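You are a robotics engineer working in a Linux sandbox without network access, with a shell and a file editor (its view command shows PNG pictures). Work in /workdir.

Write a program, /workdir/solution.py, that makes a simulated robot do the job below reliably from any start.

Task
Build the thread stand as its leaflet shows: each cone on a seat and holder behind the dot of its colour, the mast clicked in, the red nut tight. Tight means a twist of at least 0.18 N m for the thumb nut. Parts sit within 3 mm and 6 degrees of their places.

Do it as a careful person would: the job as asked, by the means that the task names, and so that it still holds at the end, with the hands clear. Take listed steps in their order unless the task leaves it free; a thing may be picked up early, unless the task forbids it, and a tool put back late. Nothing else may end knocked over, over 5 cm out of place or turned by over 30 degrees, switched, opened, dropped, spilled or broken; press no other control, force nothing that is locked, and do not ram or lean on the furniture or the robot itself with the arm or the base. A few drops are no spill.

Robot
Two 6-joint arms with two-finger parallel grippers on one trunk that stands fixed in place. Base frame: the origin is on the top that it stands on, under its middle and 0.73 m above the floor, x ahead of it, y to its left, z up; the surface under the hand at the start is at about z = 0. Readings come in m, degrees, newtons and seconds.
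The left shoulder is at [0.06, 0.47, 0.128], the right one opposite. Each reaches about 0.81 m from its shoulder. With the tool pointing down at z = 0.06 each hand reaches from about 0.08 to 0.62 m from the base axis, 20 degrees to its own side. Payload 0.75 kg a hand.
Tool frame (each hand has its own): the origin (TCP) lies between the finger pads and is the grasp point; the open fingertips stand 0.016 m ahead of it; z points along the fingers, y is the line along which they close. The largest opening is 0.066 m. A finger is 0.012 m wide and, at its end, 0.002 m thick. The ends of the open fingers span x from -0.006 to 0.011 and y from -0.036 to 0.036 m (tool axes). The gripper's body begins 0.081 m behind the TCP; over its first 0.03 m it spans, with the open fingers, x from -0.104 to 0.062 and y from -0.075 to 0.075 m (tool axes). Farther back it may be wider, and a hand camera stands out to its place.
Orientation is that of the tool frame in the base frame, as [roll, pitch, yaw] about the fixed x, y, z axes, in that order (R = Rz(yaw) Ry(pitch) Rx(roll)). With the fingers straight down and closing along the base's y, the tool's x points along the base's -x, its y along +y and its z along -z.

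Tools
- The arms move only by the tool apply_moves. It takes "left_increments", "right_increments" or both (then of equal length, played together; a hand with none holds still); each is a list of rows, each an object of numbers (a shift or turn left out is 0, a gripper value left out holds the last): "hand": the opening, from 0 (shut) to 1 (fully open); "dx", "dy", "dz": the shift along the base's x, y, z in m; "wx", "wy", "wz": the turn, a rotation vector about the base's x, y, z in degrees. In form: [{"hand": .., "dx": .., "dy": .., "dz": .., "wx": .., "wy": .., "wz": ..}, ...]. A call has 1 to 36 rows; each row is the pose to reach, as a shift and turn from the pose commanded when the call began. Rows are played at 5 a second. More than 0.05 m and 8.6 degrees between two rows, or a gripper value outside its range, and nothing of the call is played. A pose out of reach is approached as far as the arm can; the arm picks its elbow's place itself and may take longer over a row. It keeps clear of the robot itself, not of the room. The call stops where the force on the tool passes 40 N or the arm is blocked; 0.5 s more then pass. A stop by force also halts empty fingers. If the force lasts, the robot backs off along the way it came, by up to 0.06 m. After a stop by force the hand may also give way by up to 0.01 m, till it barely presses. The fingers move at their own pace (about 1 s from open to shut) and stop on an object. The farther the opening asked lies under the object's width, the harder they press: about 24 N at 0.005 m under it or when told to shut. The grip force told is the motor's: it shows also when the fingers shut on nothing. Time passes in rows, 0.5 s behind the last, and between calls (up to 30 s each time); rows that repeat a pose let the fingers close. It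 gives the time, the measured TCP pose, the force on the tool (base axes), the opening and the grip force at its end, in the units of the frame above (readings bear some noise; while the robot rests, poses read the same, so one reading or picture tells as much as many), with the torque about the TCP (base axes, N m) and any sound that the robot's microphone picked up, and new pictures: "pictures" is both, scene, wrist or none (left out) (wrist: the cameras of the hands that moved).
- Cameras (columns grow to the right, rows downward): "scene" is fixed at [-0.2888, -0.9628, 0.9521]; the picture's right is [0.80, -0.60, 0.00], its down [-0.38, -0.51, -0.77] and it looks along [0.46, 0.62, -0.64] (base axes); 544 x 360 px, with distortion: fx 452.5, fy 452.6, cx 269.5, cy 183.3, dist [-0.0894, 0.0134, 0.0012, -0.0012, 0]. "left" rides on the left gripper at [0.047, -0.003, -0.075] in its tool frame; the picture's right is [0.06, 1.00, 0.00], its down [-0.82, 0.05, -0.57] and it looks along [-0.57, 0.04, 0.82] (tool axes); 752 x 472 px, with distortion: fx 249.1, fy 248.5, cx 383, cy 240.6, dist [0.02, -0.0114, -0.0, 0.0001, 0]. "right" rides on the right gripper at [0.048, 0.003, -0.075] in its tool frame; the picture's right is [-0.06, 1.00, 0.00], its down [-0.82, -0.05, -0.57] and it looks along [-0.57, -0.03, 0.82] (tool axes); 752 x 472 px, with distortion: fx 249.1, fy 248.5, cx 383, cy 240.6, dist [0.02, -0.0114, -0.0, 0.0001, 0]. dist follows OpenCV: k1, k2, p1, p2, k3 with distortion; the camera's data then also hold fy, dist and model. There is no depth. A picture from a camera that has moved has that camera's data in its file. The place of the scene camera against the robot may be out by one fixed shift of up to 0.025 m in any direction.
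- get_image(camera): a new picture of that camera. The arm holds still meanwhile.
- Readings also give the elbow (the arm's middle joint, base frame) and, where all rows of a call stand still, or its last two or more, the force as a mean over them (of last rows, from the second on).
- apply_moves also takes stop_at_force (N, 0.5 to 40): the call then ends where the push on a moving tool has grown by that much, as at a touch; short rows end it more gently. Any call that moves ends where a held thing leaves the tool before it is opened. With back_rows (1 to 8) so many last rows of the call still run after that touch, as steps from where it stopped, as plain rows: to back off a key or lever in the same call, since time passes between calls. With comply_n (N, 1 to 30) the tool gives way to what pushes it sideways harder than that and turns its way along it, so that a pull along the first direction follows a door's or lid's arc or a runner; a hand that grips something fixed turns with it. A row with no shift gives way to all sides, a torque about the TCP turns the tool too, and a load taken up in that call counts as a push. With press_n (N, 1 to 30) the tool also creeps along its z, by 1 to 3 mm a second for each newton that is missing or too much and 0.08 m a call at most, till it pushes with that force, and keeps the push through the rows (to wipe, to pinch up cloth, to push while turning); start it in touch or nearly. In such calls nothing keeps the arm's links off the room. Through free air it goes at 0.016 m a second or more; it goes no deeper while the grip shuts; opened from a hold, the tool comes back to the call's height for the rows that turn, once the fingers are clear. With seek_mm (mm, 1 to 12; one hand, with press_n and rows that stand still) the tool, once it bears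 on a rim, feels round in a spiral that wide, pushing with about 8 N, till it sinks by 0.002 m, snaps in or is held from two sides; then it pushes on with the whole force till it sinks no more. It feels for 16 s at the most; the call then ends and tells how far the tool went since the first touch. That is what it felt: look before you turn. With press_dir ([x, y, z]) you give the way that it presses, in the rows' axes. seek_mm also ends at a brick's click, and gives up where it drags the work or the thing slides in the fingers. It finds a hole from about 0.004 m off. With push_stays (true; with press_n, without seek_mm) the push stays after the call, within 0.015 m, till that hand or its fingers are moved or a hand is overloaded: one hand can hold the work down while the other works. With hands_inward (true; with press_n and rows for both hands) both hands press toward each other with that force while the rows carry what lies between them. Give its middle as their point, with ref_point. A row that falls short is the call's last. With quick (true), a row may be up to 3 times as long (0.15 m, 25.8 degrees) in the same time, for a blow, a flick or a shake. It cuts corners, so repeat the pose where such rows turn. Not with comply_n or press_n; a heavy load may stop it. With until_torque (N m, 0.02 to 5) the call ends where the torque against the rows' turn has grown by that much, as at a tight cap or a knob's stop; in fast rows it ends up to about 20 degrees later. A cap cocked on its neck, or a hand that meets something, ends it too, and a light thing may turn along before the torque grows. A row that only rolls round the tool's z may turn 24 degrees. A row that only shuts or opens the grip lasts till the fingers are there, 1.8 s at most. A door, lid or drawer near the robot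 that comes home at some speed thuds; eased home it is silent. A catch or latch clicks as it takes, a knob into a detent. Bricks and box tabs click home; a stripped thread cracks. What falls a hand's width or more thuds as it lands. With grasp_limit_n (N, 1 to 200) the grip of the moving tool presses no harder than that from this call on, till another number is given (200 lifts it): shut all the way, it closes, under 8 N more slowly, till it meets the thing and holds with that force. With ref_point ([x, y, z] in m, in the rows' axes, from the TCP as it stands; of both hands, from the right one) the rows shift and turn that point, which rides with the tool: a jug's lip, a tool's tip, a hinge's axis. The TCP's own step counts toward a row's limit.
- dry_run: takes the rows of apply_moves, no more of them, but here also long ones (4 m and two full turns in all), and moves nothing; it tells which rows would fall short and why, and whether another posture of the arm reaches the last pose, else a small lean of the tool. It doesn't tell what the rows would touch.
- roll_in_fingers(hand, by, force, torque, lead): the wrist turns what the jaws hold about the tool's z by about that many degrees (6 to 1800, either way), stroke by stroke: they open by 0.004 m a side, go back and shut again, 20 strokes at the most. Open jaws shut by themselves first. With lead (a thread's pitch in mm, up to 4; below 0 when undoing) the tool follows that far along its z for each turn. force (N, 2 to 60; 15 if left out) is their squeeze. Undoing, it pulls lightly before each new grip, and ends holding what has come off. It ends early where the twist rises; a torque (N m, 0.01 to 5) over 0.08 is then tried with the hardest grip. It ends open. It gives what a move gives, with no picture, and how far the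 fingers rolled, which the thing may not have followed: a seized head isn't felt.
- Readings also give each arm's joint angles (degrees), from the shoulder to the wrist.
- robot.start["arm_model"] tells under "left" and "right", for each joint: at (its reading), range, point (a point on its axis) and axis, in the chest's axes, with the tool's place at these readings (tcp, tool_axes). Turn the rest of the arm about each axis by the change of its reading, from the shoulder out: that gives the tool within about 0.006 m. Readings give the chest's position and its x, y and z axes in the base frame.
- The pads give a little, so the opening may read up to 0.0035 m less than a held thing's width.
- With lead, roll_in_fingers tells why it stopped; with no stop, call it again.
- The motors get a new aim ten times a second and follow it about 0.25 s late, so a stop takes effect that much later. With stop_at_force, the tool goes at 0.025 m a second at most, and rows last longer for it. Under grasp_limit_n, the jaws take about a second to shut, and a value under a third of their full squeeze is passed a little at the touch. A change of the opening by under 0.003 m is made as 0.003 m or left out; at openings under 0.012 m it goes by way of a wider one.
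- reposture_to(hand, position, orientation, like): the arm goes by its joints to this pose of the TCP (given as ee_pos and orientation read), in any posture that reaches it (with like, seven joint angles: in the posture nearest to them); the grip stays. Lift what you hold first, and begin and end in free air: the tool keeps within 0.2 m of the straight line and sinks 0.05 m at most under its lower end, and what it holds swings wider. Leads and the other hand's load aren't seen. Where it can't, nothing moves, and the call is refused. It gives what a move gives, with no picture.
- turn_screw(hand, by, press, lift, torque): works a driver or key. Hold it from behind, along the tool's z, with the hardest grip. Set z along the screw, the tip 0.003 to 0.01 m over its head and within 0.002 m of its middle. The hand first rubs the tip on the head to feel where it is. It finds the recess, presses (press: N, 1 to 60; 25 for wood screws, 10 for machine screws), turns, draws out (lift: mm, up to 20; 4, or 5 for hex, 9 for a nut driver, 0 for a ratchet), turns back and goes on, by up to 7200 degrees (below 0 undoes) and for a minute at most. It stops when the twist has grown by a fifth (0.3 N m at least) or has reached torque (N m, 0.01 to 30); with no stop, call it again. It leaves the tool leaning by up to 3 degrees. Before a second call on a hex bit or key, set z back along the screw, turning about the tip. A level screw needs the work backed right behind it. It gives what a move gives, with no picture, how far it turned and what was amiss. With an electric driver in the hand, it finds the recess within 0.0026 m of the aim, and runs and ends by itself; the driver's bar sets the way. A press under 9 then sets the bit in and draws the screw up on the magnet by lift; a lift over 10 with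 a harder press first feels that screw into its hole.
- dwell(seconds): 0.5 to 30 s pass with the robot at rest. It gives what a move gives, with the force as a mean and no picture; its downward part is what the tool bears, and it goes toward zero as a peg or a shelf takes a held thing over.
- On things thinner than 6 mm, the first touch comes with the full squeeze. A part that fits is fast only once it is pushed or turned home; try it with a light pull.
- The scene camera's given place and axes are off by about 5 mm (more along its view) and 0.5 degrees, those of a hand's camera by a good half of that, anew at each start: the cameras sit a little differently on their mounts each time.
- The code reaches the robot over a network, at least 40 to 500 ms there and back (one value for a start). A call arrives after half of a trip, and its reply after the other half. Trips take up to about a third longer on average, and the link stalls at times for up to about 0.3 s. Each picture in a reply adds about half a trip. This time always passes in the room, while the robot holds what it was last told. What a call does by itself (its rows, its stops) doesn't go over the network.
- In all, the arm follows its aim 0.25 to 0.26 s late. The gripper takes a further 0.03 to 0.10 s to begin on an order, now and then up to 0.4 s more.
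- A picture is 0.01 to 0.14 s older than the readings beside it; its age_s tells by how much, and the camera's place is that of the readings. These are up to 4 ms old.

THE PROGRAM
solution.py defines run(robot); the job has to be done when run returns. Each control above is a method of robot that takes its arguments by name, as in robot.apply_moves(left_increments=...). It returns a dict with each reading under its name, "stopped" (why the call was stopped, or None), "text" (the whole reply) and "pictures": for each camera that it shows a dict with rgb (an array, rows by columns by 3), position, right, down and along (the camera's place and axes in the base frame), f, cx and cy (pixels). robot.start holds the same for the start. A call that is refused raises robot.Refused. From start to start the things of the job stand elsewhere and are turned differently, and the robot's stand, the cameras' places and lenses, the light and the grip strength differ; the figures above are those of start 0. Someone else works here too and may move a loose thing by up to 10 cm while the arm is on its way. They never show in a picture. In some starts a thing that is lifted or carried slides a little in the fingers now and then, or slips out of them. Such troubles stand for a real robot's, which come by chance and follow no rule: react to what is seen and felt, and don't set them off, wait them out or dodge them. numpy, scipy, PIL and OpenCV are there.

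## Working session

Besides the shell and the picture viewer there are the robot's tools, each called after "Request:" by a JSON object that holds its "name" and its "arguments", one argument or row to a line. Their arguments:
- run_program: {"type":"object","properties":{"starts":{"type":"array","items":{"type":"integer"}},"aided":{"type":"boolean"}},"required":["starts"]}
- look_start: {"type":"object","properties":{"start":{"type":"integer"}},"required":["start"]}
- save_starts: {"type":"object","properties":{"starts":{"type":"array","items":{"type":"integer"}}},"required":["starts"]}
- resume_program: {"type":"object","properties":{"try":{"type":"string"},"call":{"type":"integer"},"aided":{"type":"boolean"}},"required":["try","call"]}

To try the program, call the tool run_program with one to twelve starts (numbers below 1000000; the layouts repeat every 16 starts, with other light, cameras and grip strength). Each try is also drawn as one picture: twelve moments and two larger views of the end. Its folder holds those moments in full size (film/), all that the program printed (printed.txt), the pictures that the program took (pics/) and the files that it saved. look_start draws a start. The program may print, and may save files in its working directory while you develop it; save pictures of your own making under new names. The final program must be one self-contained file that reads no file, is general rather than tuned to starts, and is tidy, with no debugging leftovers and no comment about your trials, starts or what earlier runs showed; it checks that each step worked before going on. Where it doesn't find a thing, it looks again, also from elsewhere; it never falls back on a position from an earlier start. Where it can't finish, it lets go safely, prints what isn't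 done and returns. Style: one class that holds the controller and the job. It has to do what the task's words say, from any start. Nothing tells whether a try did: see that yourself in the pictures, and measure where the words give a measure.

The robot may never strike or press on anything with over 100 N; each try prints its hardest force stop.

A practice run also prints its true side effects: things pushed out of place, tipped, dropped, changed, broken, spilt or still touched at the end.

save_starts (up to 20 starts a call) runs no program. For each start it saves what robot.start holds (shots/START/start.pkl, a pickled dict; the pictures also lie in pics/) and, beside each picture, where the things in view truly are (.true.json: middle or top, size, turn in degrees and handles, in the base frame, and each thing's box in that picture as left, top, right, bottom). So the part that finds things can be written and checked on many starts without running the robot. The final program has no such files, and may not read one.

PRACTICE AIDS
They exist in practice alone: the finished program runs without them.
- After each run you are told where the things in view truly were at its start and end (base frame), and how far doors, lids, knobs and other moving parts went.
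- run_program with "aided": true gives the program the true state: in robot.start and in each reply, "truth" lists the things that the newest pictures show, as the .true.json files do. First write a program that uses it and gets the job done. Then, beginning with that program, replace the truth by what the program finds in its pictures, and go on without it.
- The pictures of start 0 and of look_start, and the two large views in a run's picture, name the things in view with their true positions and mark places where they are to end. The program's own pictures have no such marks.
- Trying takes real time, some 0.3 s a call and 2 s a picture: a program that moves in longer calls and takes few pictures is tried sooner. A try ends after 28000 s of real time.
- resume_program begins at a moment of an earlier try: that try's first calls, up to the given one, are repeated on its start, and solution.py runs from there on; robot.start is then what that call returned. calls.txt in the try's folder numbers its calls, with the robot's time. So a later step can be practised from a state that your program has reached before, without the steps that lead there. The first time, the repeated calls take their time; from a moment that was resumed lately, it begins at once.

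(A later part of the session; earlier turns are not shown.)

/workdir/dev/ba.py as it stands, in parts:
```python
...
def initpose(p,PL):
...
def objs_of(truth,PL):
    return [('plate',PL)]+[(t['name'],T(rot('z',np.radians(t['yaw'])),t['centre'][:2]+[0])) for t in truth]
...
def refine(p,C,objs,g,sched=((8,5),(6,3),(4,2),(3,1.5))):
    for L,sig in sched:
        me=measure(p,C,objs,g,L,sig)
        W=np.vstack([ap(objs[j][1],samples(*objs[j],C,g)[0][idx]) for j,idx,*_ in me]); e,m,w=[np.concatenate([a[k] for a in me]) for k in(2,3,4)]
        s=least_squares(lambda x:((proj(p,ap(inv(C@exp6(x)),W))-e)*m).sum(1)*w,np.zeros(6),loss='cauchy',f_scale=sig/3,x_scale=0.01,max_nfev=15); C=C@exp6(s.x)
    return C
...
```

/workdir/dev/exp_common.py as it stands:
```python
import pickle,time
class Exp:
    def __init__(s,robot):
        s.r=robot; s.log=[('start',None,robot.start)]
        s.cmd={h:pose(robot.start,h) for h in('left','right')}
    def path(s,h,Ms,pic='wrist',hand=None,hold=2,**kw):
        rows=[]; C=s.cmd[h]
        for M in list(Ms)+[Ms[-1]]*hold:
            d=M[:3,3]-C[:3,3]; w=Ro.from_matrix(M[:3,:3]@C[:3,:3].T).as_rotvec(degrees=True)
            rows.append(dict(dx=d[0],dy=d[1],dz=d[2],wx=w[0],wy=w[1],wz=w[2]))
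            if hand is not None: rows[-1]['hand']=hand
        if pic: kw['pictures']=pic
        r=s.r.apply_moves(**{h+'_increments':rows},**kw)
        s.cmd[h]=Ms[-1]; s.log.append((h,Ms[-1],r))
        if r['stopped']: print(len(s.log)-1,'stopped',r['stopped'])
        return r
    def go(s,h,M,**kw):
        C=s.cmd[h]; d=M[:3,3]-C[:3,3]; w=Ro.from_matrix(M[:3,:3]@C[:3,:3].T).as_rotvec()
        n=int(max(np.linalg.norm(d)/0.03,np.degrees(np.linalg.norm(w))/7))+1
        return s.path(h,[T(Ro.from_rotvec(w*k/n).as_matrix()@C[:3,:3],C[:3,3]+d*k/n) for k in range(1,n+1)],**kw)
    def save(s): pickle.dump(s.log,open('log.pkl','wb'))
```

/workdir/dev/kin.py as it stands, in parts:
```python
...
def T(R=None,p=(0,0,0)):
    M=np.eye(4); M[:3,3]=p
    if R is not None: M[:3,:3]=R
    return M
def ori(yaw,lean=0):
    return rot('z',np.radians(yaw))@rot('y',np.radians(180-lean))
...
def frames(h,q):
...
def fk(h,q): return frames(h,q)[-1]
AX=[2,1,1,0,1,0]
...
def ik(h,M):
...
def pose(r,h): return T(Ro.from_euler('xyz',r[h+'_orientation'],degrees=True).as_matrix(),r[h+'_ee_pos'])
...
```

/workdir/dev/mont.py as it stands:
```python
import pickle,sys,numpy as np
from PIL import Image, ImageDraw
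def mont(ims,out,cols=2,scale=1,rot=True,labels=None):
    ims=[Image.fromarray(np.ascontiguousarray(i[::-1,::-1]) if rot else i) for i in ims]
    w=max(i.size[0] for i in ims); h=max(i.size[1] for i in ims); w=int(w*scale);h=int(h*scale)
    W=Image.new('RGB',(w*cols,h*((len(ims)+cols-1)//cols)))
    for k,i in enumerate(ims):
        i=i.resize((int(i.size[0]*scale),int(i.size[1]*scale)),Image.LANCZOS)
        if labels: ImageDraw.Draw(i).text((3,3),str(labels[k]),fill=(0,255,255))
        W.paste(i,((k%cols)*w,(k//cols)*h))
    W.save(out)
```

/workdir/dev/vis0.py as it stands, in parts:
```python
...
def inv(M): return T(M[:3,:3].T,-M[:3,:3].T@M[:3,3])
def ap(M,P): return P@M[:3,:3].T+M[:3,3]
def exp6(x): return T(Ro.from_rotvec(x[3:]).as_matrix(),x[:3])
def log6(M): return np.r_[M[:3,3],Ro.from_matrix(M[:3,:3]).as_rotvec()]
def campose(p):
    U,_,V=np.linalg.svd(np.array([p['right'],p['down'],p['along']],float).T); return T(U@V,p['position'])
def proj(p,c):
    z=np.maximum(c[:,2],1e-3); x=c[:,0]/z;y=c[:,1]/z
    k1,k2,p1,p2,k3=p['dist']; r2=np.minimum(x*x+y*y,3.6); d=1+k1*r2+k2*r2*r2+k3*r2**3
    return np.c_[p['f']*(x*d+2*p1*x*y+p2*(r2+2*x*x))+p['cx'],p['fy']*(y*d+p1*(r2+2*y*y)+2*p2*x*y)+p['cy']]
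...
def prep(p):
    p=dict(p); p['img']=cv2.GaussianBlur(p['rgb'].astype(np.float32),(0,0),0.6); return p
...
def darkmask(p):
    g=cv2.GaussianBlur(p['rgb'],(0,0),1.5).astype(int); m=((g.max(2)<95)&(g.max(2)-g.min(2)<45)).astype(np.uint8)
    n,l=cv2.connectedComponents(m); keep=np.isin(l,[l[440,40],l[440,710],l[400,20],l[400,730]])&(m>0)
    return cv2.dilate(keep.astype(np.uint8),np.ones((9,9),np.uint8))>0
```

View /tmp/a.png

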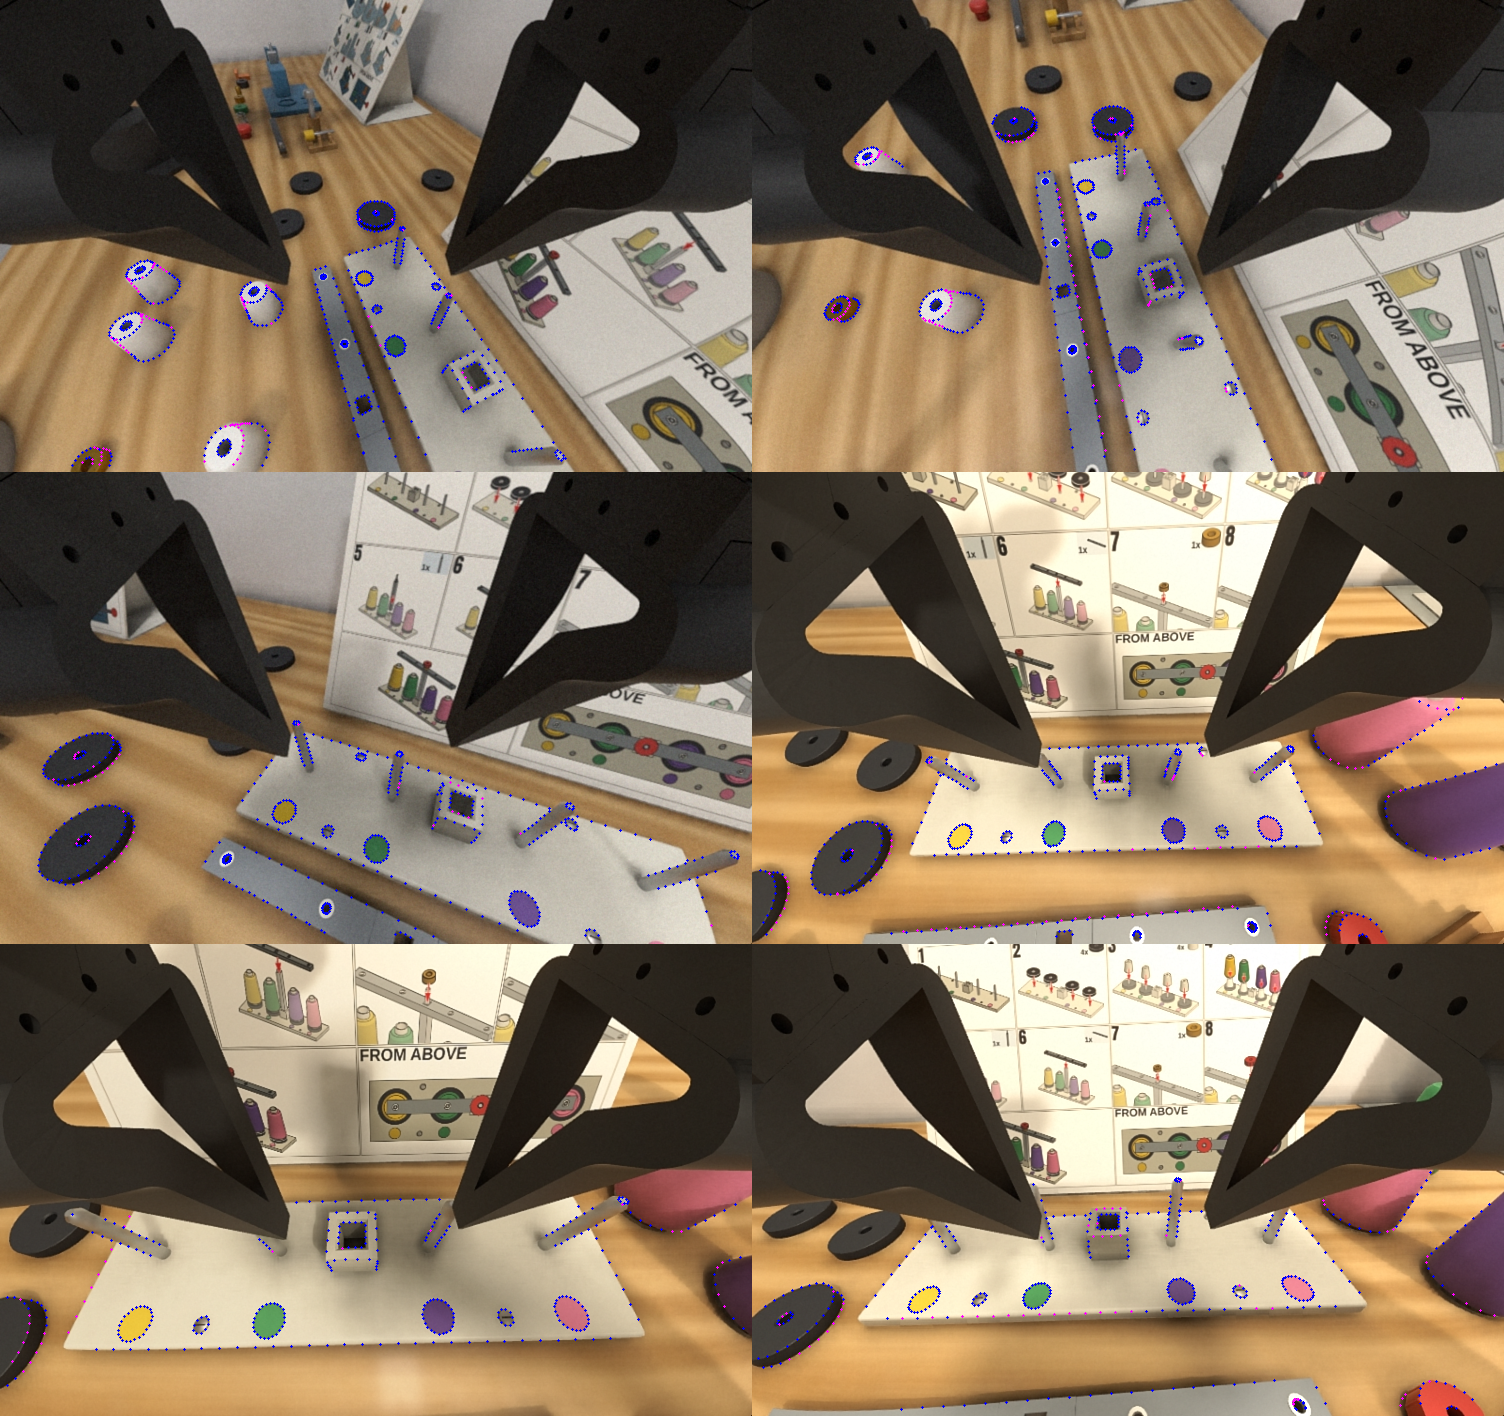

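```bash
cd /workdir/dev; cat > em.py <<'E'
from ba import *
sets,g=pickle.load(open('/tmp/sets2.pkl','rb'))
logs={r:pickle.load(open(f'runs/{r}/log.pkl','rb')) for r in('004_start1','003_start10')}
D=[]
for S in sets:
  for p in S['V']:
    if p['C'] is None: continue
    run,i,h=p['id']; r=logs[run][i][2]; M=pose(r,h); Mt=p['C']@inv(campose(p))@M; q=ik(h,M)
    dq=q-ik(h,pose(logs[run][i-1][2],h))
    D.append((run,h,i,q,M,Mt,dq))
    if run[2]=='3' or i%2==0: print(run[:3],h[0],i,np.degrees(q).round().astype(int),'tool',log6(inv(M)@Mt)*[1000,1000,1000,57.3,57.3,57.3],'dq',np.degrees(ik(h,Mt)-q),np.sign(dq).astype(int))
pickle.dump(D,open('/tmp/em.pkl','wb'))
E
python3 em.py
```

```text
004 r 4 [ 56 -54  50   3  86 -12] tool [ 0.29  1.58 -1.64  1.53 -0.23 -3.96] dq [ 0.77 -0.65  0.75 -1.55 -0.69 -3.07] [ 1 -1  1 -1 -1 -1]
004 r 6 [ 51 -44  40  -2 103 -24] tool [-0.13  0.94 -2.35  1.64  0.16 -3.4 ] dq [ 0.71 -0.47  0.36 -1.48 -0.41 -3.03] [-1 -1  1  1  1 -1]
004 r 8 [ 57 -44  41  -5  86  38] tool [ 1.69  3.51 -2.67  1.01 -1.48 -3.87] dq [ 1.09 -0.4   0.41 -1.83 -0.49 -2.65] [ 1  1 -1 -1 -1  1]
004 r 10 [ 53 -43  38   0  89  11] tool [ 0.72  2.94 -1.87  1.5  -0.81 -3.76] dq [ 0.95 -0.64  0.82 -1.71 -0.73 -2.77] [ 1  1 -1  1  1  1]
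004 r 12 [ 45 -80 105  22  49 -52] tool [ 1.25  0.79 -0.5   0.65  0.59 -4.98] dq [ 0.47 -0.36  0.26 -1.32 -0.23 -3.65] [-1 -1  1  1 -1 -1]
004 r 14 [ 38 -76  81  19  72 -50] tool [ 1.87  0.03 -0.43  0.91  0.82 -4.33] dq [ 0.42 -0.38  0.31 -1.37 -0.27 -3.49] [-1 -1  1  1 -1 -1]
004 r 16 [ 50 -79 100   7  51 -15] tool [ 0.26  1.61 -1.7   1.1  -0.15 -4.88] dq [ 0.85 -0.54  0.35 -1.66 -0.36 -3.02] [ 1 -1  1 -1 -1  1]
004 r 18 [ 62 -64  72  -7  69  29] tool [ 0.49  3.64 -2.88  1.08 -1.36 -4.38] dq [ 1.22 -0.39  0.31 -1.99 -0.44 -2.49] [ 1 -1  1 -1 -1 -1]
004 r 20 [ 47 -52  47   8 100  67] tool [ 3.01  2.8  -1.21  0.32 -1.93 -3.51] dq [ 1.2  -0.01 -0.46 -1.82 -0.17 -2.57] [-1 -1  1 -1  1 -1]
004 r 22 [ 43 -61  73  14  65 -44] tool [ 1.26  0.78 -0.04  0.99  0.54 -4.54] dq [ 0.47 -0.47  0.65 -1.28 -0.63 -3.58] [-1  1 -1  1  1 -1]
004 r 24 [ 57 -76  83  -5  78  40] tool [ 0.83  2.85 -2.92  0.95 -1.62 -4.12] dq [ 1.39 -0.31  0.02 -1.94 -0.23 -2.36] [-1 -1  1 -1 -1 -1]
004 r 26 [ 38 -61  63   9  83 -46] tool [ 1.14 -0.46 -0.94  1.08  0.83 -4.04] dq [ 0.43 -0.29  0.18 -1.38 -0.2  -3.43] [-1 -1  1  1 -1 -1]
004 r 28 [ 55 -70  81  -1  85 -30] tool [-0.1  -0.51 -2.42  1.63  0.42 -3.93] dq [ 0.75 -0.3  -0.06 -1.54 -0.11 -3.05] [-1 -1  1 -1 -1 -1]
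004 r 30 [ 59 -47  37   0  95  12] tool [ 0.76  3.17 -2.21  1.51 -0.9  -3.63] dq [ 1.02 -0.62  0.7  -1.75 -0.67 -2.74] [ 1  1 -1 -1 -1 -1]
004 r 32 [ 61 -42  25   2 108  77] tool [ 4.41  3.37 -1.87 -0.06 -1.96 -3.29] dq [ 1.29  0.47 -1.27 -1.98  0.24 -2.6 ] [ 1  1 -1  1  1  1]
004 l 232 [-60 -49  44  -2  99 -35] tool [ 2.23 -0.24 -0.73  2.17  0.02 -2.86] dq [ 0.55 -1.55  2.41 -1.74 -2.08 -2.51] [ 1 -1  1 -1 -1  1]
004 l 238 [-64 -54  58   5  66 -16] tool [-1.05 -0.66 -2.35  1.65 -0.8  -3.86] dq [ 0.5  -0.84  1.05 -1.66 -1.51 -2.72] [-1 -1  1  1 -1 -1]
004 l 244 [-56 -50  51  -2  94 -37] tool [ 2.31  0.13 -0.63  2.18  0.14 -2.98] dq [ 0.58 -1.48  2.29 -1.75 -2.01 -2.43] [ 1 -1  1 -1  1  1]
004 l 250 [-70 -53  64  27  75 -81] tool [ 2.96  2.1  -1.12  1.17  1.53 -3.77] dq [ 0.38 -1.24  1.59 -1.72 -1.44 -3.1 ] [-1 -1  1  1 -1 -1]
004 l 256 [-58 -49  37   2  99 -24] tool [ 1.91  0.33 -0.99  2.11 -0.44 -2.91] dq [ 0.63 -1.87  2.98 -1.76 -2.42 -2.55] [ 1 -1  1 -1  1  1]
003 r 2 [ 60 -55  55 -18  81  61] tool [-0.79  2.05 -0.98 -1.29  0.37 -2.25] dq [-0.32 -0.28  0.12  1.03 -0.88 -2.76] [ 1 -1  1 -1 -1  1]
003 r 6 [ 50 -51  49   0  91  50] tool [-1.43  2.61 -0.63 -1.47  0.13 -2.47] dq [-0.36 -0.15  0.14  1.08 -1.   -2.81] [ 1  1 -1  1  1  1]
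003 r 7 [ 43 -29  12  16 121  50] tool [-1.6   2.38 -0.55 -1.51  0.03 -3.01] dq [-0.35 -0.53  1.06  1.02 -1.52 -2.97] [-1  1 -1  1  1 -1]
003 r 8 [ 48 -46  52   0  85  48] tool [-1.54  2.6  -0.63 -1.39  0.17 -2.36] dq [-0.35 -0.05 -0.02  1.07 -0.81 -2.81] [ 1 -1  1 -1 -1 -1]
003 r 9 [ 54 -66  86  -3  52  11] tool [-2.25  3.17 -1.84 -0.91 -1.01 -1.85] dq [ 0.03 -0.39  0.29  0.92 -1.05 -2.4 ] [ 1 -1  1 -1 -1 -1]
003 r 10 [ 61 -63  79 -19  64  68] tool [-0.04  1.98 -1.08 -1.21  0.3  -2.  ] dq [-0.23 -0.36  0.26  0.9  -0.96 -2.65] [ 1  1 -1 -1  1  1]
003 r 11 [ 61 -61  83 -10  62  66] tool [-0.33  2.48 -0.71 -1.19  0.35 -1.99] dq [-0.28 -0.2   0.11  0.98 -0.88 -2.75] [ 1  1  1  1 -1 -1]
003 r 12 [ 61 -57  80   0  66  61] tool [-0.46  3.15 -0.58 -1.28  0.33 -2.02] dq [-0.27 -0.09  0.04  1.02 -0.89 -2.71] [-1  1 -1  1  1 -1]
003 r 13 [ 65 -67  92   0  66  65] tool [-0.    2.93 -0.43 -1.34  0.47 -2.1 ] dq [-0.33 -0.17  0.16  1.11 -0.99 -2.9 ] [ 1 -1  1 -1 -1  1]
003 r 14 [ 65 -69  49   0 110  65] tool [-0.25  2.33 -0.99 -1.33  0.37 -2.82] dq [-0.36 -0.24  0.15  0.99 -0.94 -2.86] [ 1 -1 -1  1  1 -1]
```

```bash
cd /workdir/dev; cat > em2.py <<'E'
from ba import *
D=pickle.load(open('/tmp/em.pkl','rb'))
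def grav(h,q):
    F=frames(h,q); o=np.zeros(6)
    pts=[(1,F[1]@[.15,0,0,1],0.8),(2,F[2]@[.15,0,0,1],0.8),(5,F[6]@[0,0,-.12,1],0.7)]
    for j,a in enumerate(AX):
        for k,P,m in pts:
            if k>=j: o[j]+=F[j][:3,a]@np.cross(P[:3]-F[j][:3,3],[0,0,-9.81*m])
    return o
def run(name,npar,f,S):
    def res(x): return np.concatenate([log6(inv(f(x,d))@d[5])*[1000,1000,1000,200,200,200] for d in S])
    s=least_squares(lambda x:np.r_[res(x),x*5],np.zeros(npar),x_scale=0.01,loss='soft_l1'); r=res(s.x).reshape(-1,6)/[1,1,1,3.49,3.49,3.49]
    print(' ',name,'rms',r.std(0),'par',np.degrees(s.x[:6]),s.x[6:9]*1000,np.degrees(s.x[9:])); return r
for key in (('004_start1','right'),('004_start1','left'),('003_start10','right')):
    S=[d for d in D if d[:2]==key]; print(key,len(S))
    run('joint',6,lambda x,d:fk(d[1],d[3]+x[:6]),S)
    run('joint+cam',12,lambda x,d:fk(d[1],d[3]+x[:6])@exp6(x[6:12]),S)
    run('+grav',15,lambda x,d:fk(d[1],d[3]+x[:6]+grav(d[1],d[3])*[0,x[12],x[13],x[14],x[14],0])@exp6(x[6:12]),S)
    r=run('+back',21,lambda x,d:fk(d[1],d[3]+x[:6]+np.sign(d[6])*x[15:21]+grav(d[1],d[3])*[0,x[12],x[13],x[14],x[14],0])@exp6(x[6:12]),S)
E
python3 em2.py
```

```text
('004_start1', 'right') 31
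  joint rms [0.79 1.51 0.45 0.15 0.07 0.03] par [ 0.98 -0.33  0.16 -1.71 -0.37 -2.82] [] []
  joint+cam rms [0.36 0.27 0.21 0.08 0.04 0.04] par [ 0.84  0.29 -0.4  -1.71 -0.24 -1.48] [ 2.79  0.85 -2.35] [-0.07 -0.24 -1.48]
  +grav rms [0.35 0.26 0.19 0.08 0.04 0.03] par [ 0.83  0.35 -0.45 -1.7  -0.22 -1.48] [ 2.79  0.86 -2.25] [-0.06 -0.25 -1.48 -0.01  0.01  0.16]
  +back rms [0.34 0.26 0.18 0.08 0.04 0.03] par [ 0.83  0.38 -0.49 -1.7  -0.21 -1.48] [ 2.79  0.85 -2.22] [-0.06 -0.25 -1.48 -0.01  0.01  0.11  0.    0.01  0.01 -0.   -0.01  0.01]
('004_start1', 'left') 11
  joint rms [1.5  1.05 0.86 0.05 0.12 0.18] par [ 0.51 -1.07  1.53 -1.71 -1.65 -2.67] [] []
  joint+cam rms [0.4  0.68 0.46 0.11 0.12 0.08] par [ 0.17 -0.92  0.59 -1.72 -0.9  -1.48] [0.14 3.62 3.68] [-0.05 -0.03 -1.48]
  +grav rms [0.32 0.64 0.39 0.11 0.14 0.07] par [ 0.19 -1.33  2.08 -1.71 -0.83 -1.47] [0.03 3.4  3.86] [-0.03 -0.11 -1.47  0.06 -0.47  0.62]
  +back rms [0.29 0.66 0.37 0.1  0.14 0.08] par [ 0.21 -1.41  1.68 -1.73 -0.8  -1.46] [0.11 3.4  4.03] [-0.05 -0.11 -1.46  0.07 -0.36  0.7   0.02 -0.01  0.01  0.02  0.02  0.  ]
('003_start10', 'right') 10
  joint rms [0.27 0.78 0.64 0.04 0.08 0.03] par [-0.3  -0.21  0.16  1.01 -0.97 -2.76] [] []
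  joint+cam rms [0.28 0.57 0.5  0.06 0.09 0.04] par [-0.17 -0.28  0.31  1.03 -0.85 -1.32] [-1.58  0.24 -0.18] [-0.14 -0.13 -1.32]
  +grav rms [0.25 0.58 0.29 0.06 0.07 0.04] par [-0.3  -0.88  1.24  1.08 -0.82 -1.39] [-1.08  1.22  0.5 ] [-0.1  -0.15 -1.39  0.07 -0.27  0.22]
  +back rms [0.27 0.56 0.3  0.06 0.07 0.04] par [-0.31 -0.89  1.15  1.08 -0.83 -1.4 ] [-1.04  1.25  0.61] [-0.09 -0.13 -1.4   0.07 -0.24  0.12  0.01  0.01 -0.01 -0.01 -0.02  0.  ]
```

```bash
cd /workdir; (sed '/^if __name__/,$d' dev/kin.py; cat dev/exp_common.py; cat <<'E'
def run(robot):
    e=Exp(robot); h='right'
    e.go('left',T(ori(0),[0.33,0.35,0.30]),pic=None)
    for yaw,lean,p in [(0,0,(.38,-.1,.17)),(60,0,(.38,-.12,.16)),(-30,10,(.39,-.12,.16)),(90,5,(.38,-.14,.16)),(40,30,(.36,-.1,.14)),(20,-15,(.38,-.16,.2)),(0,20,(.33,-.1,.2)),(45,10,(.36,-.14,.27))]:
        e.go(h,T(ori(yaw,lean),p))
    e.go(h,T(ori(20,25),(.40,-.1,.16)))
    for w in (1,.82,.6,.42,.25,0,1): e.path(h,[e.cmd[h]],hand=w,hold=6)
    e.go(h,T(ori(20,0),(.33,-.25,.3)))
    m=np.array([.268,-.333,.211])
    for yaw,lean,back,up in [(17,0,0,.05),(17,0,0,.03),(62,0,0.0,.035),(107,0,0,.035),(-28,0,0,.035),(17,-20,-0.01,.04),(17,20,0.02,.035),(40,25,0.03,.03),(62,20,0.02,.03)]:
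        a=np.radians(yaw); e.go(h,T(ori(yaw,lean),m+[-back*np.cos(a),-back*np.sin(a),up]))
    e.go(h,T(ori(20,0),(.30,-.35,.3)))
    e.go(h,T(ori(0,0),(.369,-.40,.28)))
    for yaw,lean,p in [(0,0,(.362,-.432,.16)),(0,0,(.362,-.432,.135)),(0,25,(.34,-.432,.135)),(45,15,(.355,-.44,.14)),(-20,15,(.36,-.43,.14))]:
        e.go(h,T(ori(yaw,lean),p))
    e.go(h,T(ori(0,0),(.369,-.40,.28)))
    e.save()
E
) > solution.py
```

```text
(no output)
```

Request:
{"name": "run_program", "arguments": {
  "starts": [10],
  "aided": true
}}

```text
start 10: the program ran to its end; ended at 87 s after 35 calls; force stops 0; side effects: none; picture: runs/005_start10/film.png
truly, at the start (base frame, m): cone seat middle [0.355, 0.149, 0.006], turned -91.0 degrees; cone holder middle [0.168, 0.082, 0.021], turned -122.0 degrees; overlock thread cone middle [0.362, -0.432, 0.054], turned -82.0 degrees; cone seat middle [0.314, 0.223, 0.006], turned -92.0 degrees; cone holder middle [0.265, 0.14, 0.021], turned -94.0 degrees; overlock thread cone middle [0.526, -0.439, 0.054], turned -128.0 degrees; cone seat middle [0.44, 0.159, 0.006], turned -95.0 degrees; cone holder middle [0.175, -0.01, 0.021], turned -100.0 degrees; overlock thread cone middle [0.369, -0.348, 0.054], turned -80.0 degrees; cone seat middle [0.469, 0.26, 0.006], turned -84.0 degrees; cone holder middle [0.243, -0.081, 0.021], turned -111.0 degrees; overlock thread cone middle [0.447, -0.32, 0.054], turned -88.0 degrees; thread guide bar middle [0.299, -0.045, 0.006], turned -88.0 degrees; brass collar middle [0.076, -0.139, 0.005], turned -39.0 degrees; square mast middle [0.268, -0.333, 0.111], turned -73.0 degrees; thumb nut middle [0.295, -0.251, 0.008], turned 117.0 degrees
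truly, at the end (base frame, m): cone seat middle [0.355, 0.149, 0.006], turned -91.0 degrees; cone holder middle [0.168, 0.082, 0.021], turned -122.0 degrees; overlock thread cone middle [0.362, -0.432, 0.054], turned -82.0 degrees; cone seat middle [0.314, 0.223, 0.006], turned -92.0 degrees; cone holder middle [0.265, 0.14, 0.021], turned -94.0 degrees; overlock thread cone middle [0.526, -0.439, 0.054], turned -128.0 degrees; cone seat middle [0.44, 0.159, 0.006], turned -95.0 degrees; cone holder middle [0.175, -0.01, 0.021], turned -100.0 degrees; overlock thread cone middle [0.369, -0.348, 0.054], turned -80.0 degrees; cone seat middle [0.469, 0.26, 0.006], turned -84.0 degrees; cone holder middle [0.243, -0.081, 0.021], turned -111.0 degrees; overlock thread cone middle [0.447, -0.32, 0.054], turned -88.0 degrees; thread guide bar middle [0.299, -0.045, 0.006], turned -88.0 degrees; brass collar middle [0.076, -0.139, 0.005], turned -39.0 degrees; square mast middle [0.268, -0.333, 0.111], turned -73.0 degrees; thumb nut middle [0.295, -0.251, 0.008], turned 117.0 degrees
```

```bash
cd /workdir/dev; python3 -c "
import pickle
from mont import *
log=pickle.load(open('runs/005_start10/log.pkl','rb'))
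g=lambda i: log[i][2]['pictures'][log[i][0]]['rgb']
print([(i,log[i][2]['right_width']) for i in range(10,19)])
gam=lambda a:(255*(a/255)**0.6).astype(np.uint8)
mont([gam(g(i)) for i in (11,13,14,15)],'/tmp/a.png',rot=False)
mont([g(i) for i in (20,21,25,26,31,32)],'/tmp/b.png')
"
```

```text
[(10, 0.066), (11, 0.066), (12, 0.0541), (13, 0.0399), (14, 0.0281), (15, 0.0172), (16, 0.0), (17, 0.066), (18, 0.066)]
```

View /tmp/a.png

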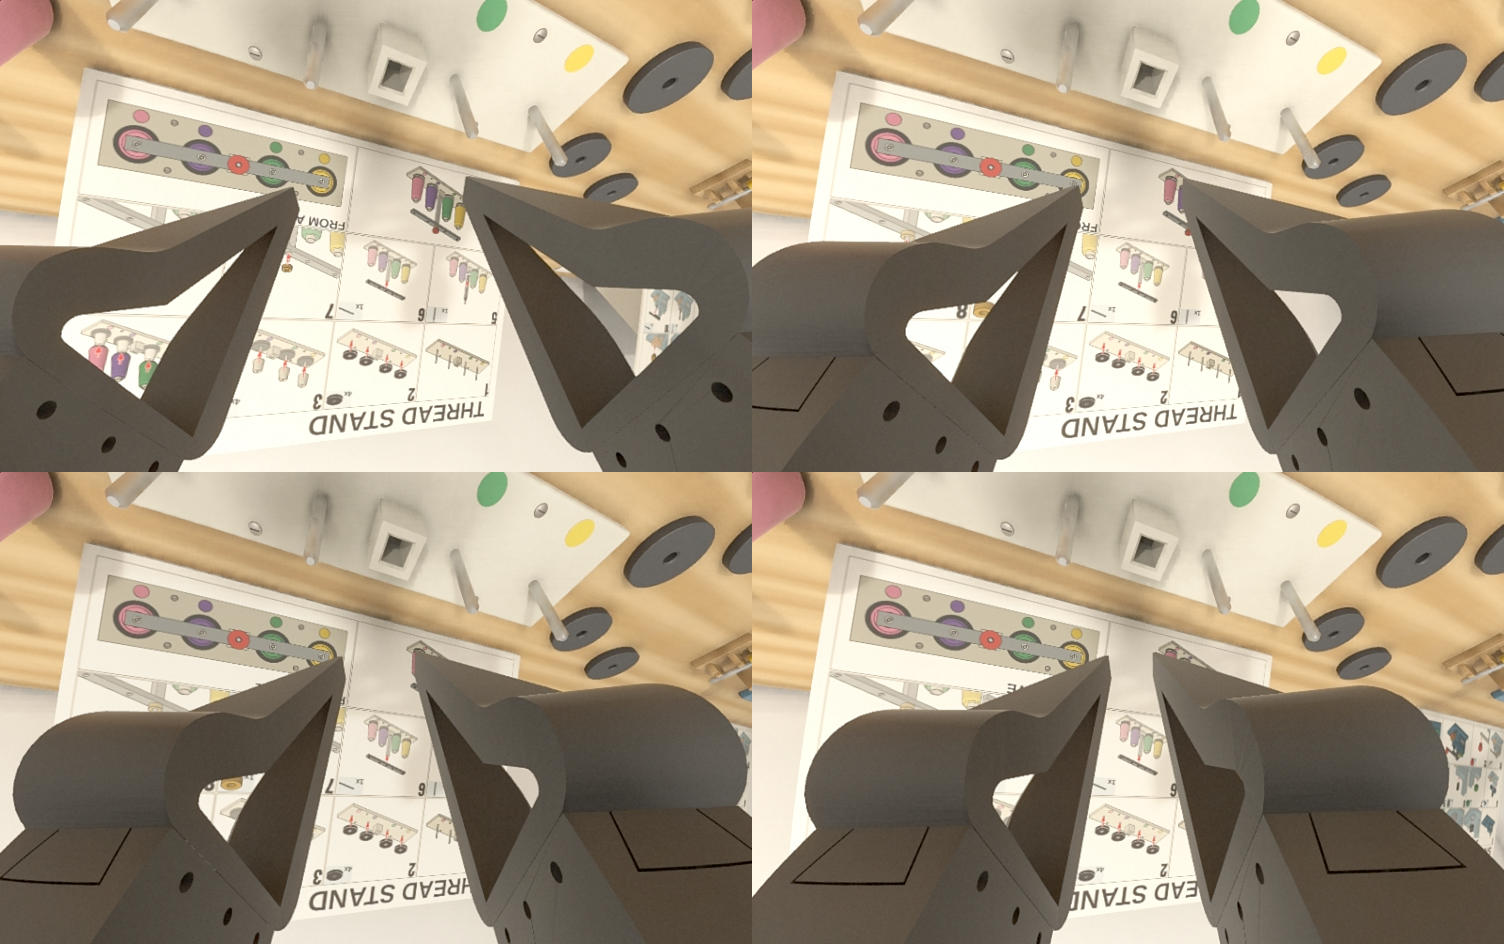

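View /tmp/b.png

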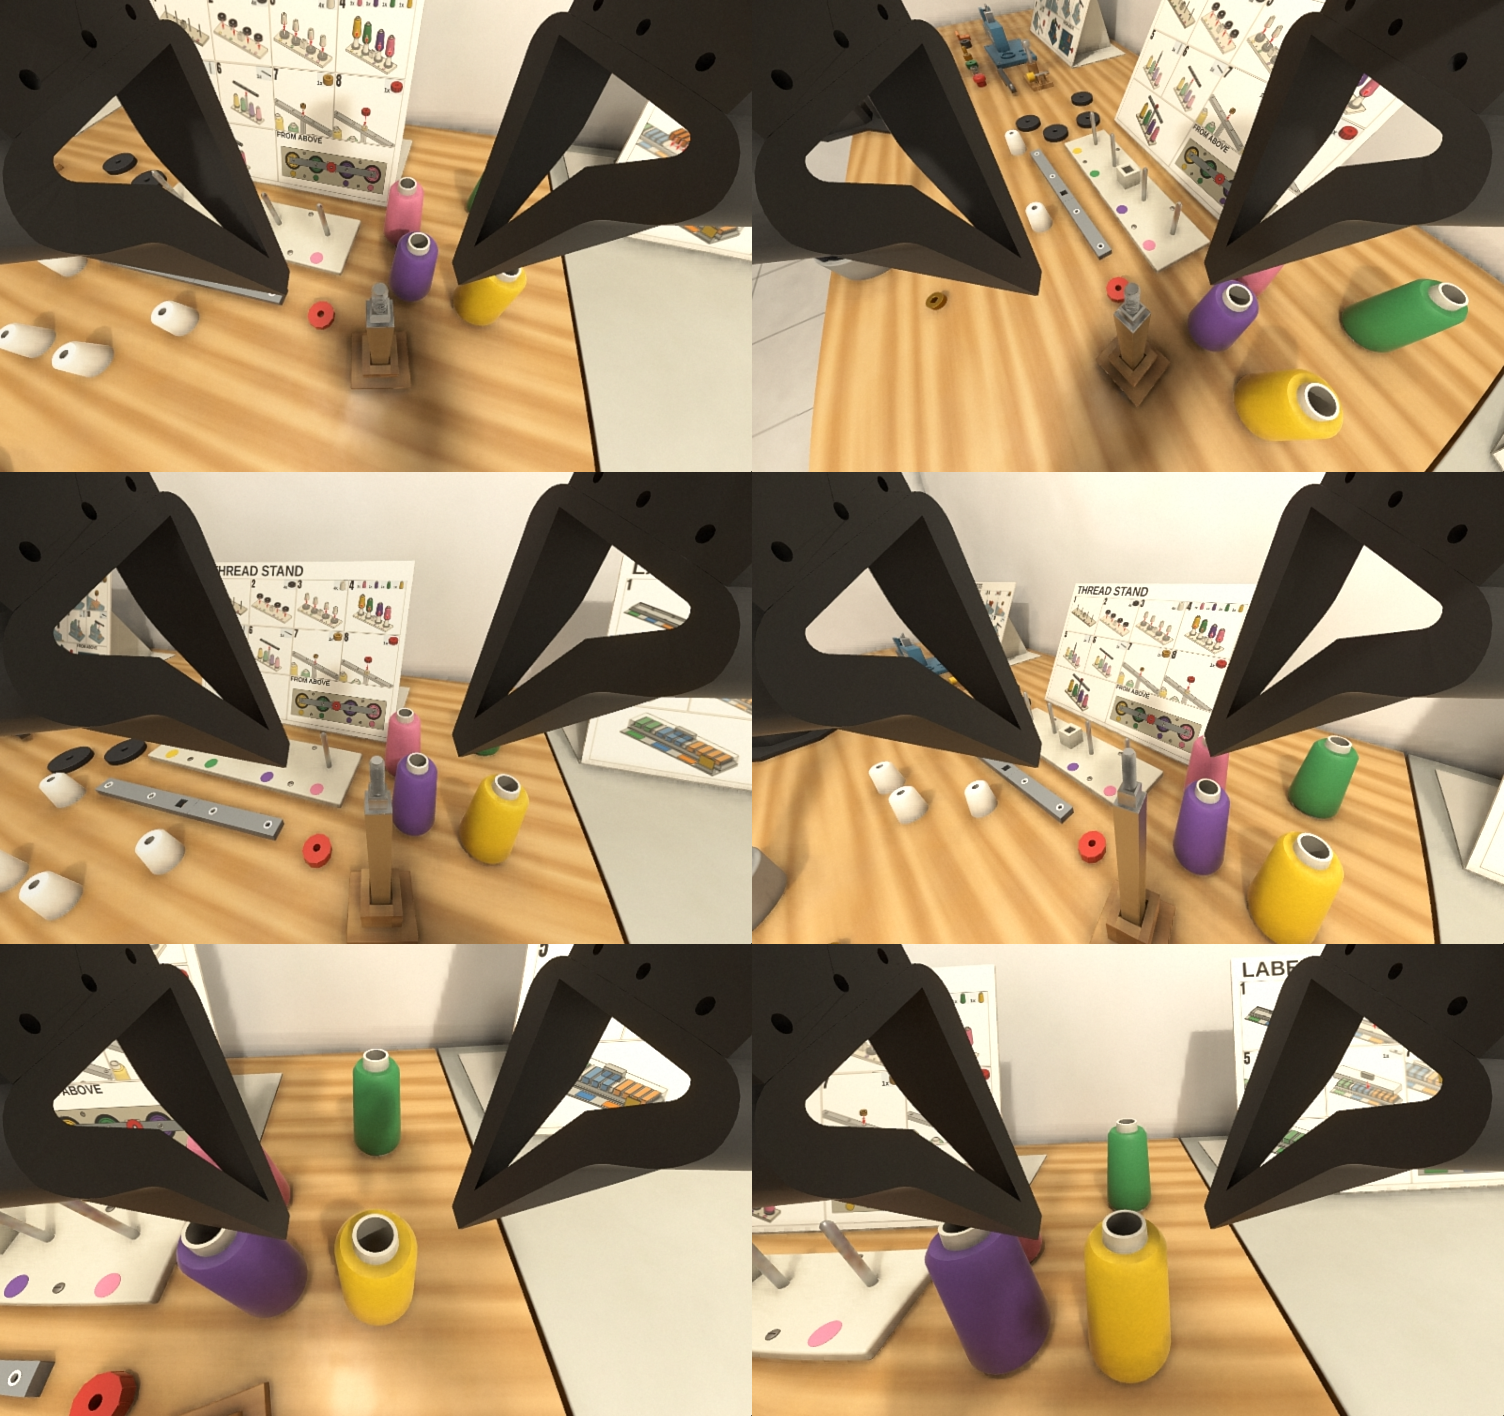

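```bash
cd /workdir/dev; cat > fing.py <<'E'
from ba2 import *
sets,g=pickle.load(open('/tmp/sets2.pkl','rb'))
log=pickle.load(open('runs/005_start10/log.pkl','rb'))
PL=T(None,[.4103,-.0798,0]); objs=objs_of(log[0][2]['truth'],PL); h='right'
V={}
for i in range(2,34):
    p=prep(log[i][2]['pictures'][h]); p['dark']=darkmask(p); p['M']=pose(log[i][2],h); p['q']=ik(h,p['M']); p['w']=log[i][2]['right_width']; V[i]=p
N=log6(np.eye(4)); Ms=[inv(p['M'])@campose(p) for p in V.values()]; MN=Ms[0]@exp6(np.mean([log6(inv(Ms[0])@m) for m in Ms],0)); print(MN*1000)
D=[]
for i in range(2,11):
    p=V[i]; C=refine(p,initpose(p,PL),objs,g); D.append((p['q'],C))
S=sets[1]
for p in S['V']:
    if p['C'] is not None: D.append((ik(h,campose(p)@inv(MN)),p['C']))
f=lambda x,q:fk(h,q+x[:6])@exp6(x[6:12])@MN
res=lambda x:np.concatenate([log6(inv(f(x,q))@C)*[1000,1000,1000,200,200,200] for q,C in D])
s=least_squares(lambda x:np.r_[res(x),x[:6]*10,x[6:9]*100,x[9:]*60],np.zeros(12),x_scale=0.01,loss='soft_l1'); x=s.x
print(np.degrees(x[:6]),x[6:9]*1000,np.degrees(x[9:]),res(x).reshape(-1,6).std(0))
MT=exp6(x[6:12])@MN
for p in V.values(): p['C']=f(x,p['q'])
pickle.dump((V,MT,objs,g),open('/tmp/v5.pkl','wb'))
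def tri(name,obs):
    p=V[11]
    r=lambda X:np.concatenate([proj(p,ap(inv(MT),np.array([[X[0],sg*(X[1]+w/2000),X[2]]])))[0]-uv for w,sg,uv in obs])
    s=least_squares(r,[0,0,0],x_scale=.01); print(name,s.x*1000,np.abs(s.fun).max())
tri('tipf',[(66,-1,(294,187)),(39.9,-1,(327,186)),(28.1,-1,(342,185)),(17.2,-1,(357,184)),(66,1,(465,177)),(39.9,1,(431,179)),(28.1,1,(415,180)),(17.2,1,(401,181))])
tri('tipb',[(66,-1,(298,207)),(39.9,-1,(331,207)),(28.1,-1,(345,206)),(17.2,-1,(358,205)),(66,1,(463,197)),(39.9,1,(430,200)),(28.1,1,(415,201)),(17.2,1,(402,201))])
tri('holeapex',[(66,-1,(277,226)),(39.9,-1,(314,224)),(28.1,-1,(332,222)),(17.2,-1,(346,222)),(66,1,(484,215)),(39.9,1,(446,216)),(28.1,1,(428,219)),(17.2,1,(412,220))])
tri('holenear',[(66,-1,(192,435)),(39.9,-1,(252,432)),(28.1,-1,(279,431)),(17.2,-1,(305,432)),(66,1,(582,428)),(39.9,1,(518,430)),(28.1,1,(489,430)),(17.2,1,(461,430))])
tri('screw',[(66,-1,(46,410)),(39.9,-1,(139,411)),(28.1,-1,(186,410)),(17.2,-1,(230,408)),(66,1,(722,392)),(39.9,1,(609,395)),(28.1,1,(556,398)),(17.2,1,(508,401))])
tri('holecorner',[(66,-1,(167,304)),(39.9,-1,(228,302)),(17.2,-1,(283,298)),(66,1,(592,287)),(39.9,1,(523,290)),(28.1,1,(490,293))])
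tri('rollerout',[(28.1,-1,(13,322)),(17.2,-1,(53,322)),(28.1,1,(750,292)),(17.2,1,(696,292))])
tri('rollerin',[(66,-1,(13,325)),(39.9,-1,(112,322)),(28.1,-1,(164,325)),(17.2,-1,(212,325)),(66,1,(750,300)),(39.9,1,(626,305)),(28.1,1,(566,310)),(17.2,1,(512,310))])
E
python3 fing.py
```

```text
[[ -58.48 -816.57 -574.27   46.95]
 [ 998.29  -48.54  -32.63    2.61]
 [  -1.24 -575.2   818.01  -75.6 ]
 [   0.      0.      0.   1000.  ]]
[-0.29 -0.59  0.68  1.16 -1.01 -2.68] [-1.88  1.43  0.43] [ 0.01 -0.15 -0.07] [0.52 0.34 0.6  0.32 0.17 0.17]
tipf [ 7.87  0.23 17.41] 1.5674271799730377
tipb [-0.62  0.36 16.58] 1.659073604855422
holeapex [0.9  2.98 0.06] 1.8033334773563183
holenear [-18.16   8.12 -55.02] 2.5553274466896596
screw [ 12.29   8.08 -61.93] 3.4060521248196665
holecorner [  7.73   9.25 -40.79] 2.1889462034901044
rollerout [ 22.59  28.74 -56.17] 5.032431518174462
rollerin [ 23.03   7.93 -57.56] 4.687344703905978
```

```bash
cd /workdir/dev; cat > fing2.py <<'E'
from ba import *
V,MT,objs,g=pickle.load(open('/tmp/v5.pkl','rb'))
ids=[11,12,13,14,15]; masks={}
for i in ids:
    a=cv2.GaussianBlur(V[i]['rgb'],(0,0),1).astype(int); m=(a.max(2)<125).astype(np.uint8)
    m=cv2.morphologyEx(m,cv2.MORPH_OPEN,np.ones((5,5),np.uint8)); m[:170]=0; m[:200,560:]=0
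    n,l=cv2.connectedComponents(m); m=np.isin(l,[l[440,40],l[440,710]])&(m>0)
    cs,_=cv2.findContours(m.astype(np.uint8),cv2.RETR_EXTERNAL,cv2.CHAIN_APPROX_NONE); m=np.zeros(m.shape,np.uint8); cv2.drawContours(m,cs,-1,1,-1); masks[i]=m
def render(p,H,w):
    m=np.zeros((472,752),np.uint8)
    for sg in(-1,1):
        for P in H:
            X=np.array(P)/1000; X=np.c_[X[:,0],sg*(X[:,1]+w/2),X[:,2]]
            u=np.clip(proj(p,ap(inv(MT),X)),-2000,2000); cv2.fillConvexPoly(m,cv2.convexHull((u*16).astype(np.int32)),1,shift=4)
    return m
H=[np.array([[8,0,17],[-1,0,17],[-22,0,-66],[12,22,-45],[0,22,-66]],float),np.array([[21,8,-48],[21,24,-48],[23,29,-55],[20,29,-65],[-10,29,-70],[-20,4,-72],[10,4,-50]],float)]
def cost(H): return sum(np.count_nonzero((r:=render(V[i],H,V[i]['w']))>masks[i])+3*np.count_nonzero(r<masks[i]) for i in ids)
c=cost(H)
for st in(4,2,2,1,1,.5,.5):
  for rep in range(2):
    for P in H:
        for k in np.ndindex(P.shape):
            if P is H[0] and k[0]<2: continue
            for d in(st,-st):
                P[k]+=d; n=cost(H)
                if n<c-3: c=n;break
                P[k]-=d
  print(c)
print(H)
ims=[]
for i in (11,13,14,15):
    im=V[i]['rgb'].copy(); cv2.drawContours(im,cv2.findContours(render(V[i],H,V[i]['w']),0,1)[0],-1,(255,0,255),1); ims.append(im)
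mont(ims,'/tmp/a.png',rot=False,scale=.75)
def c(i,x,y,w=110,h=170): return cv2.resize(V[i]['rgb'][::-1,::-1][y:y+h,x:x+w],None,fx=4,fy=4,interpolation=cv2.INTER_CUBIC)
mont([c(20,325,260),c(25,325,275),c(26,320,255),c(32,320,260)],'/tmp/b.png',rot=False,cols=4)
E
python3 fing2.py
```

```text
44536
36680
35813
32964
31685
31360
31073
[array([[  8.,   0.,  17.],
       [ -1.,   0.,  17.],
       [-20.,   4., -58.],
       [ 20.,  29., -41.],
       [  4.,  28., -72.]]), array([[ 25. ,  23. , -42. ],
       [ 25. ,  36.5, -43. ],
       [ 23. ,  29. , -51. ],
       [ 14. ,  31. , -69. ],
       [ -9. ,  29. , -71. ],
       [-21. ,   7. , -64. ],
       [ 20. ,   3.5, -40. ]])]
```

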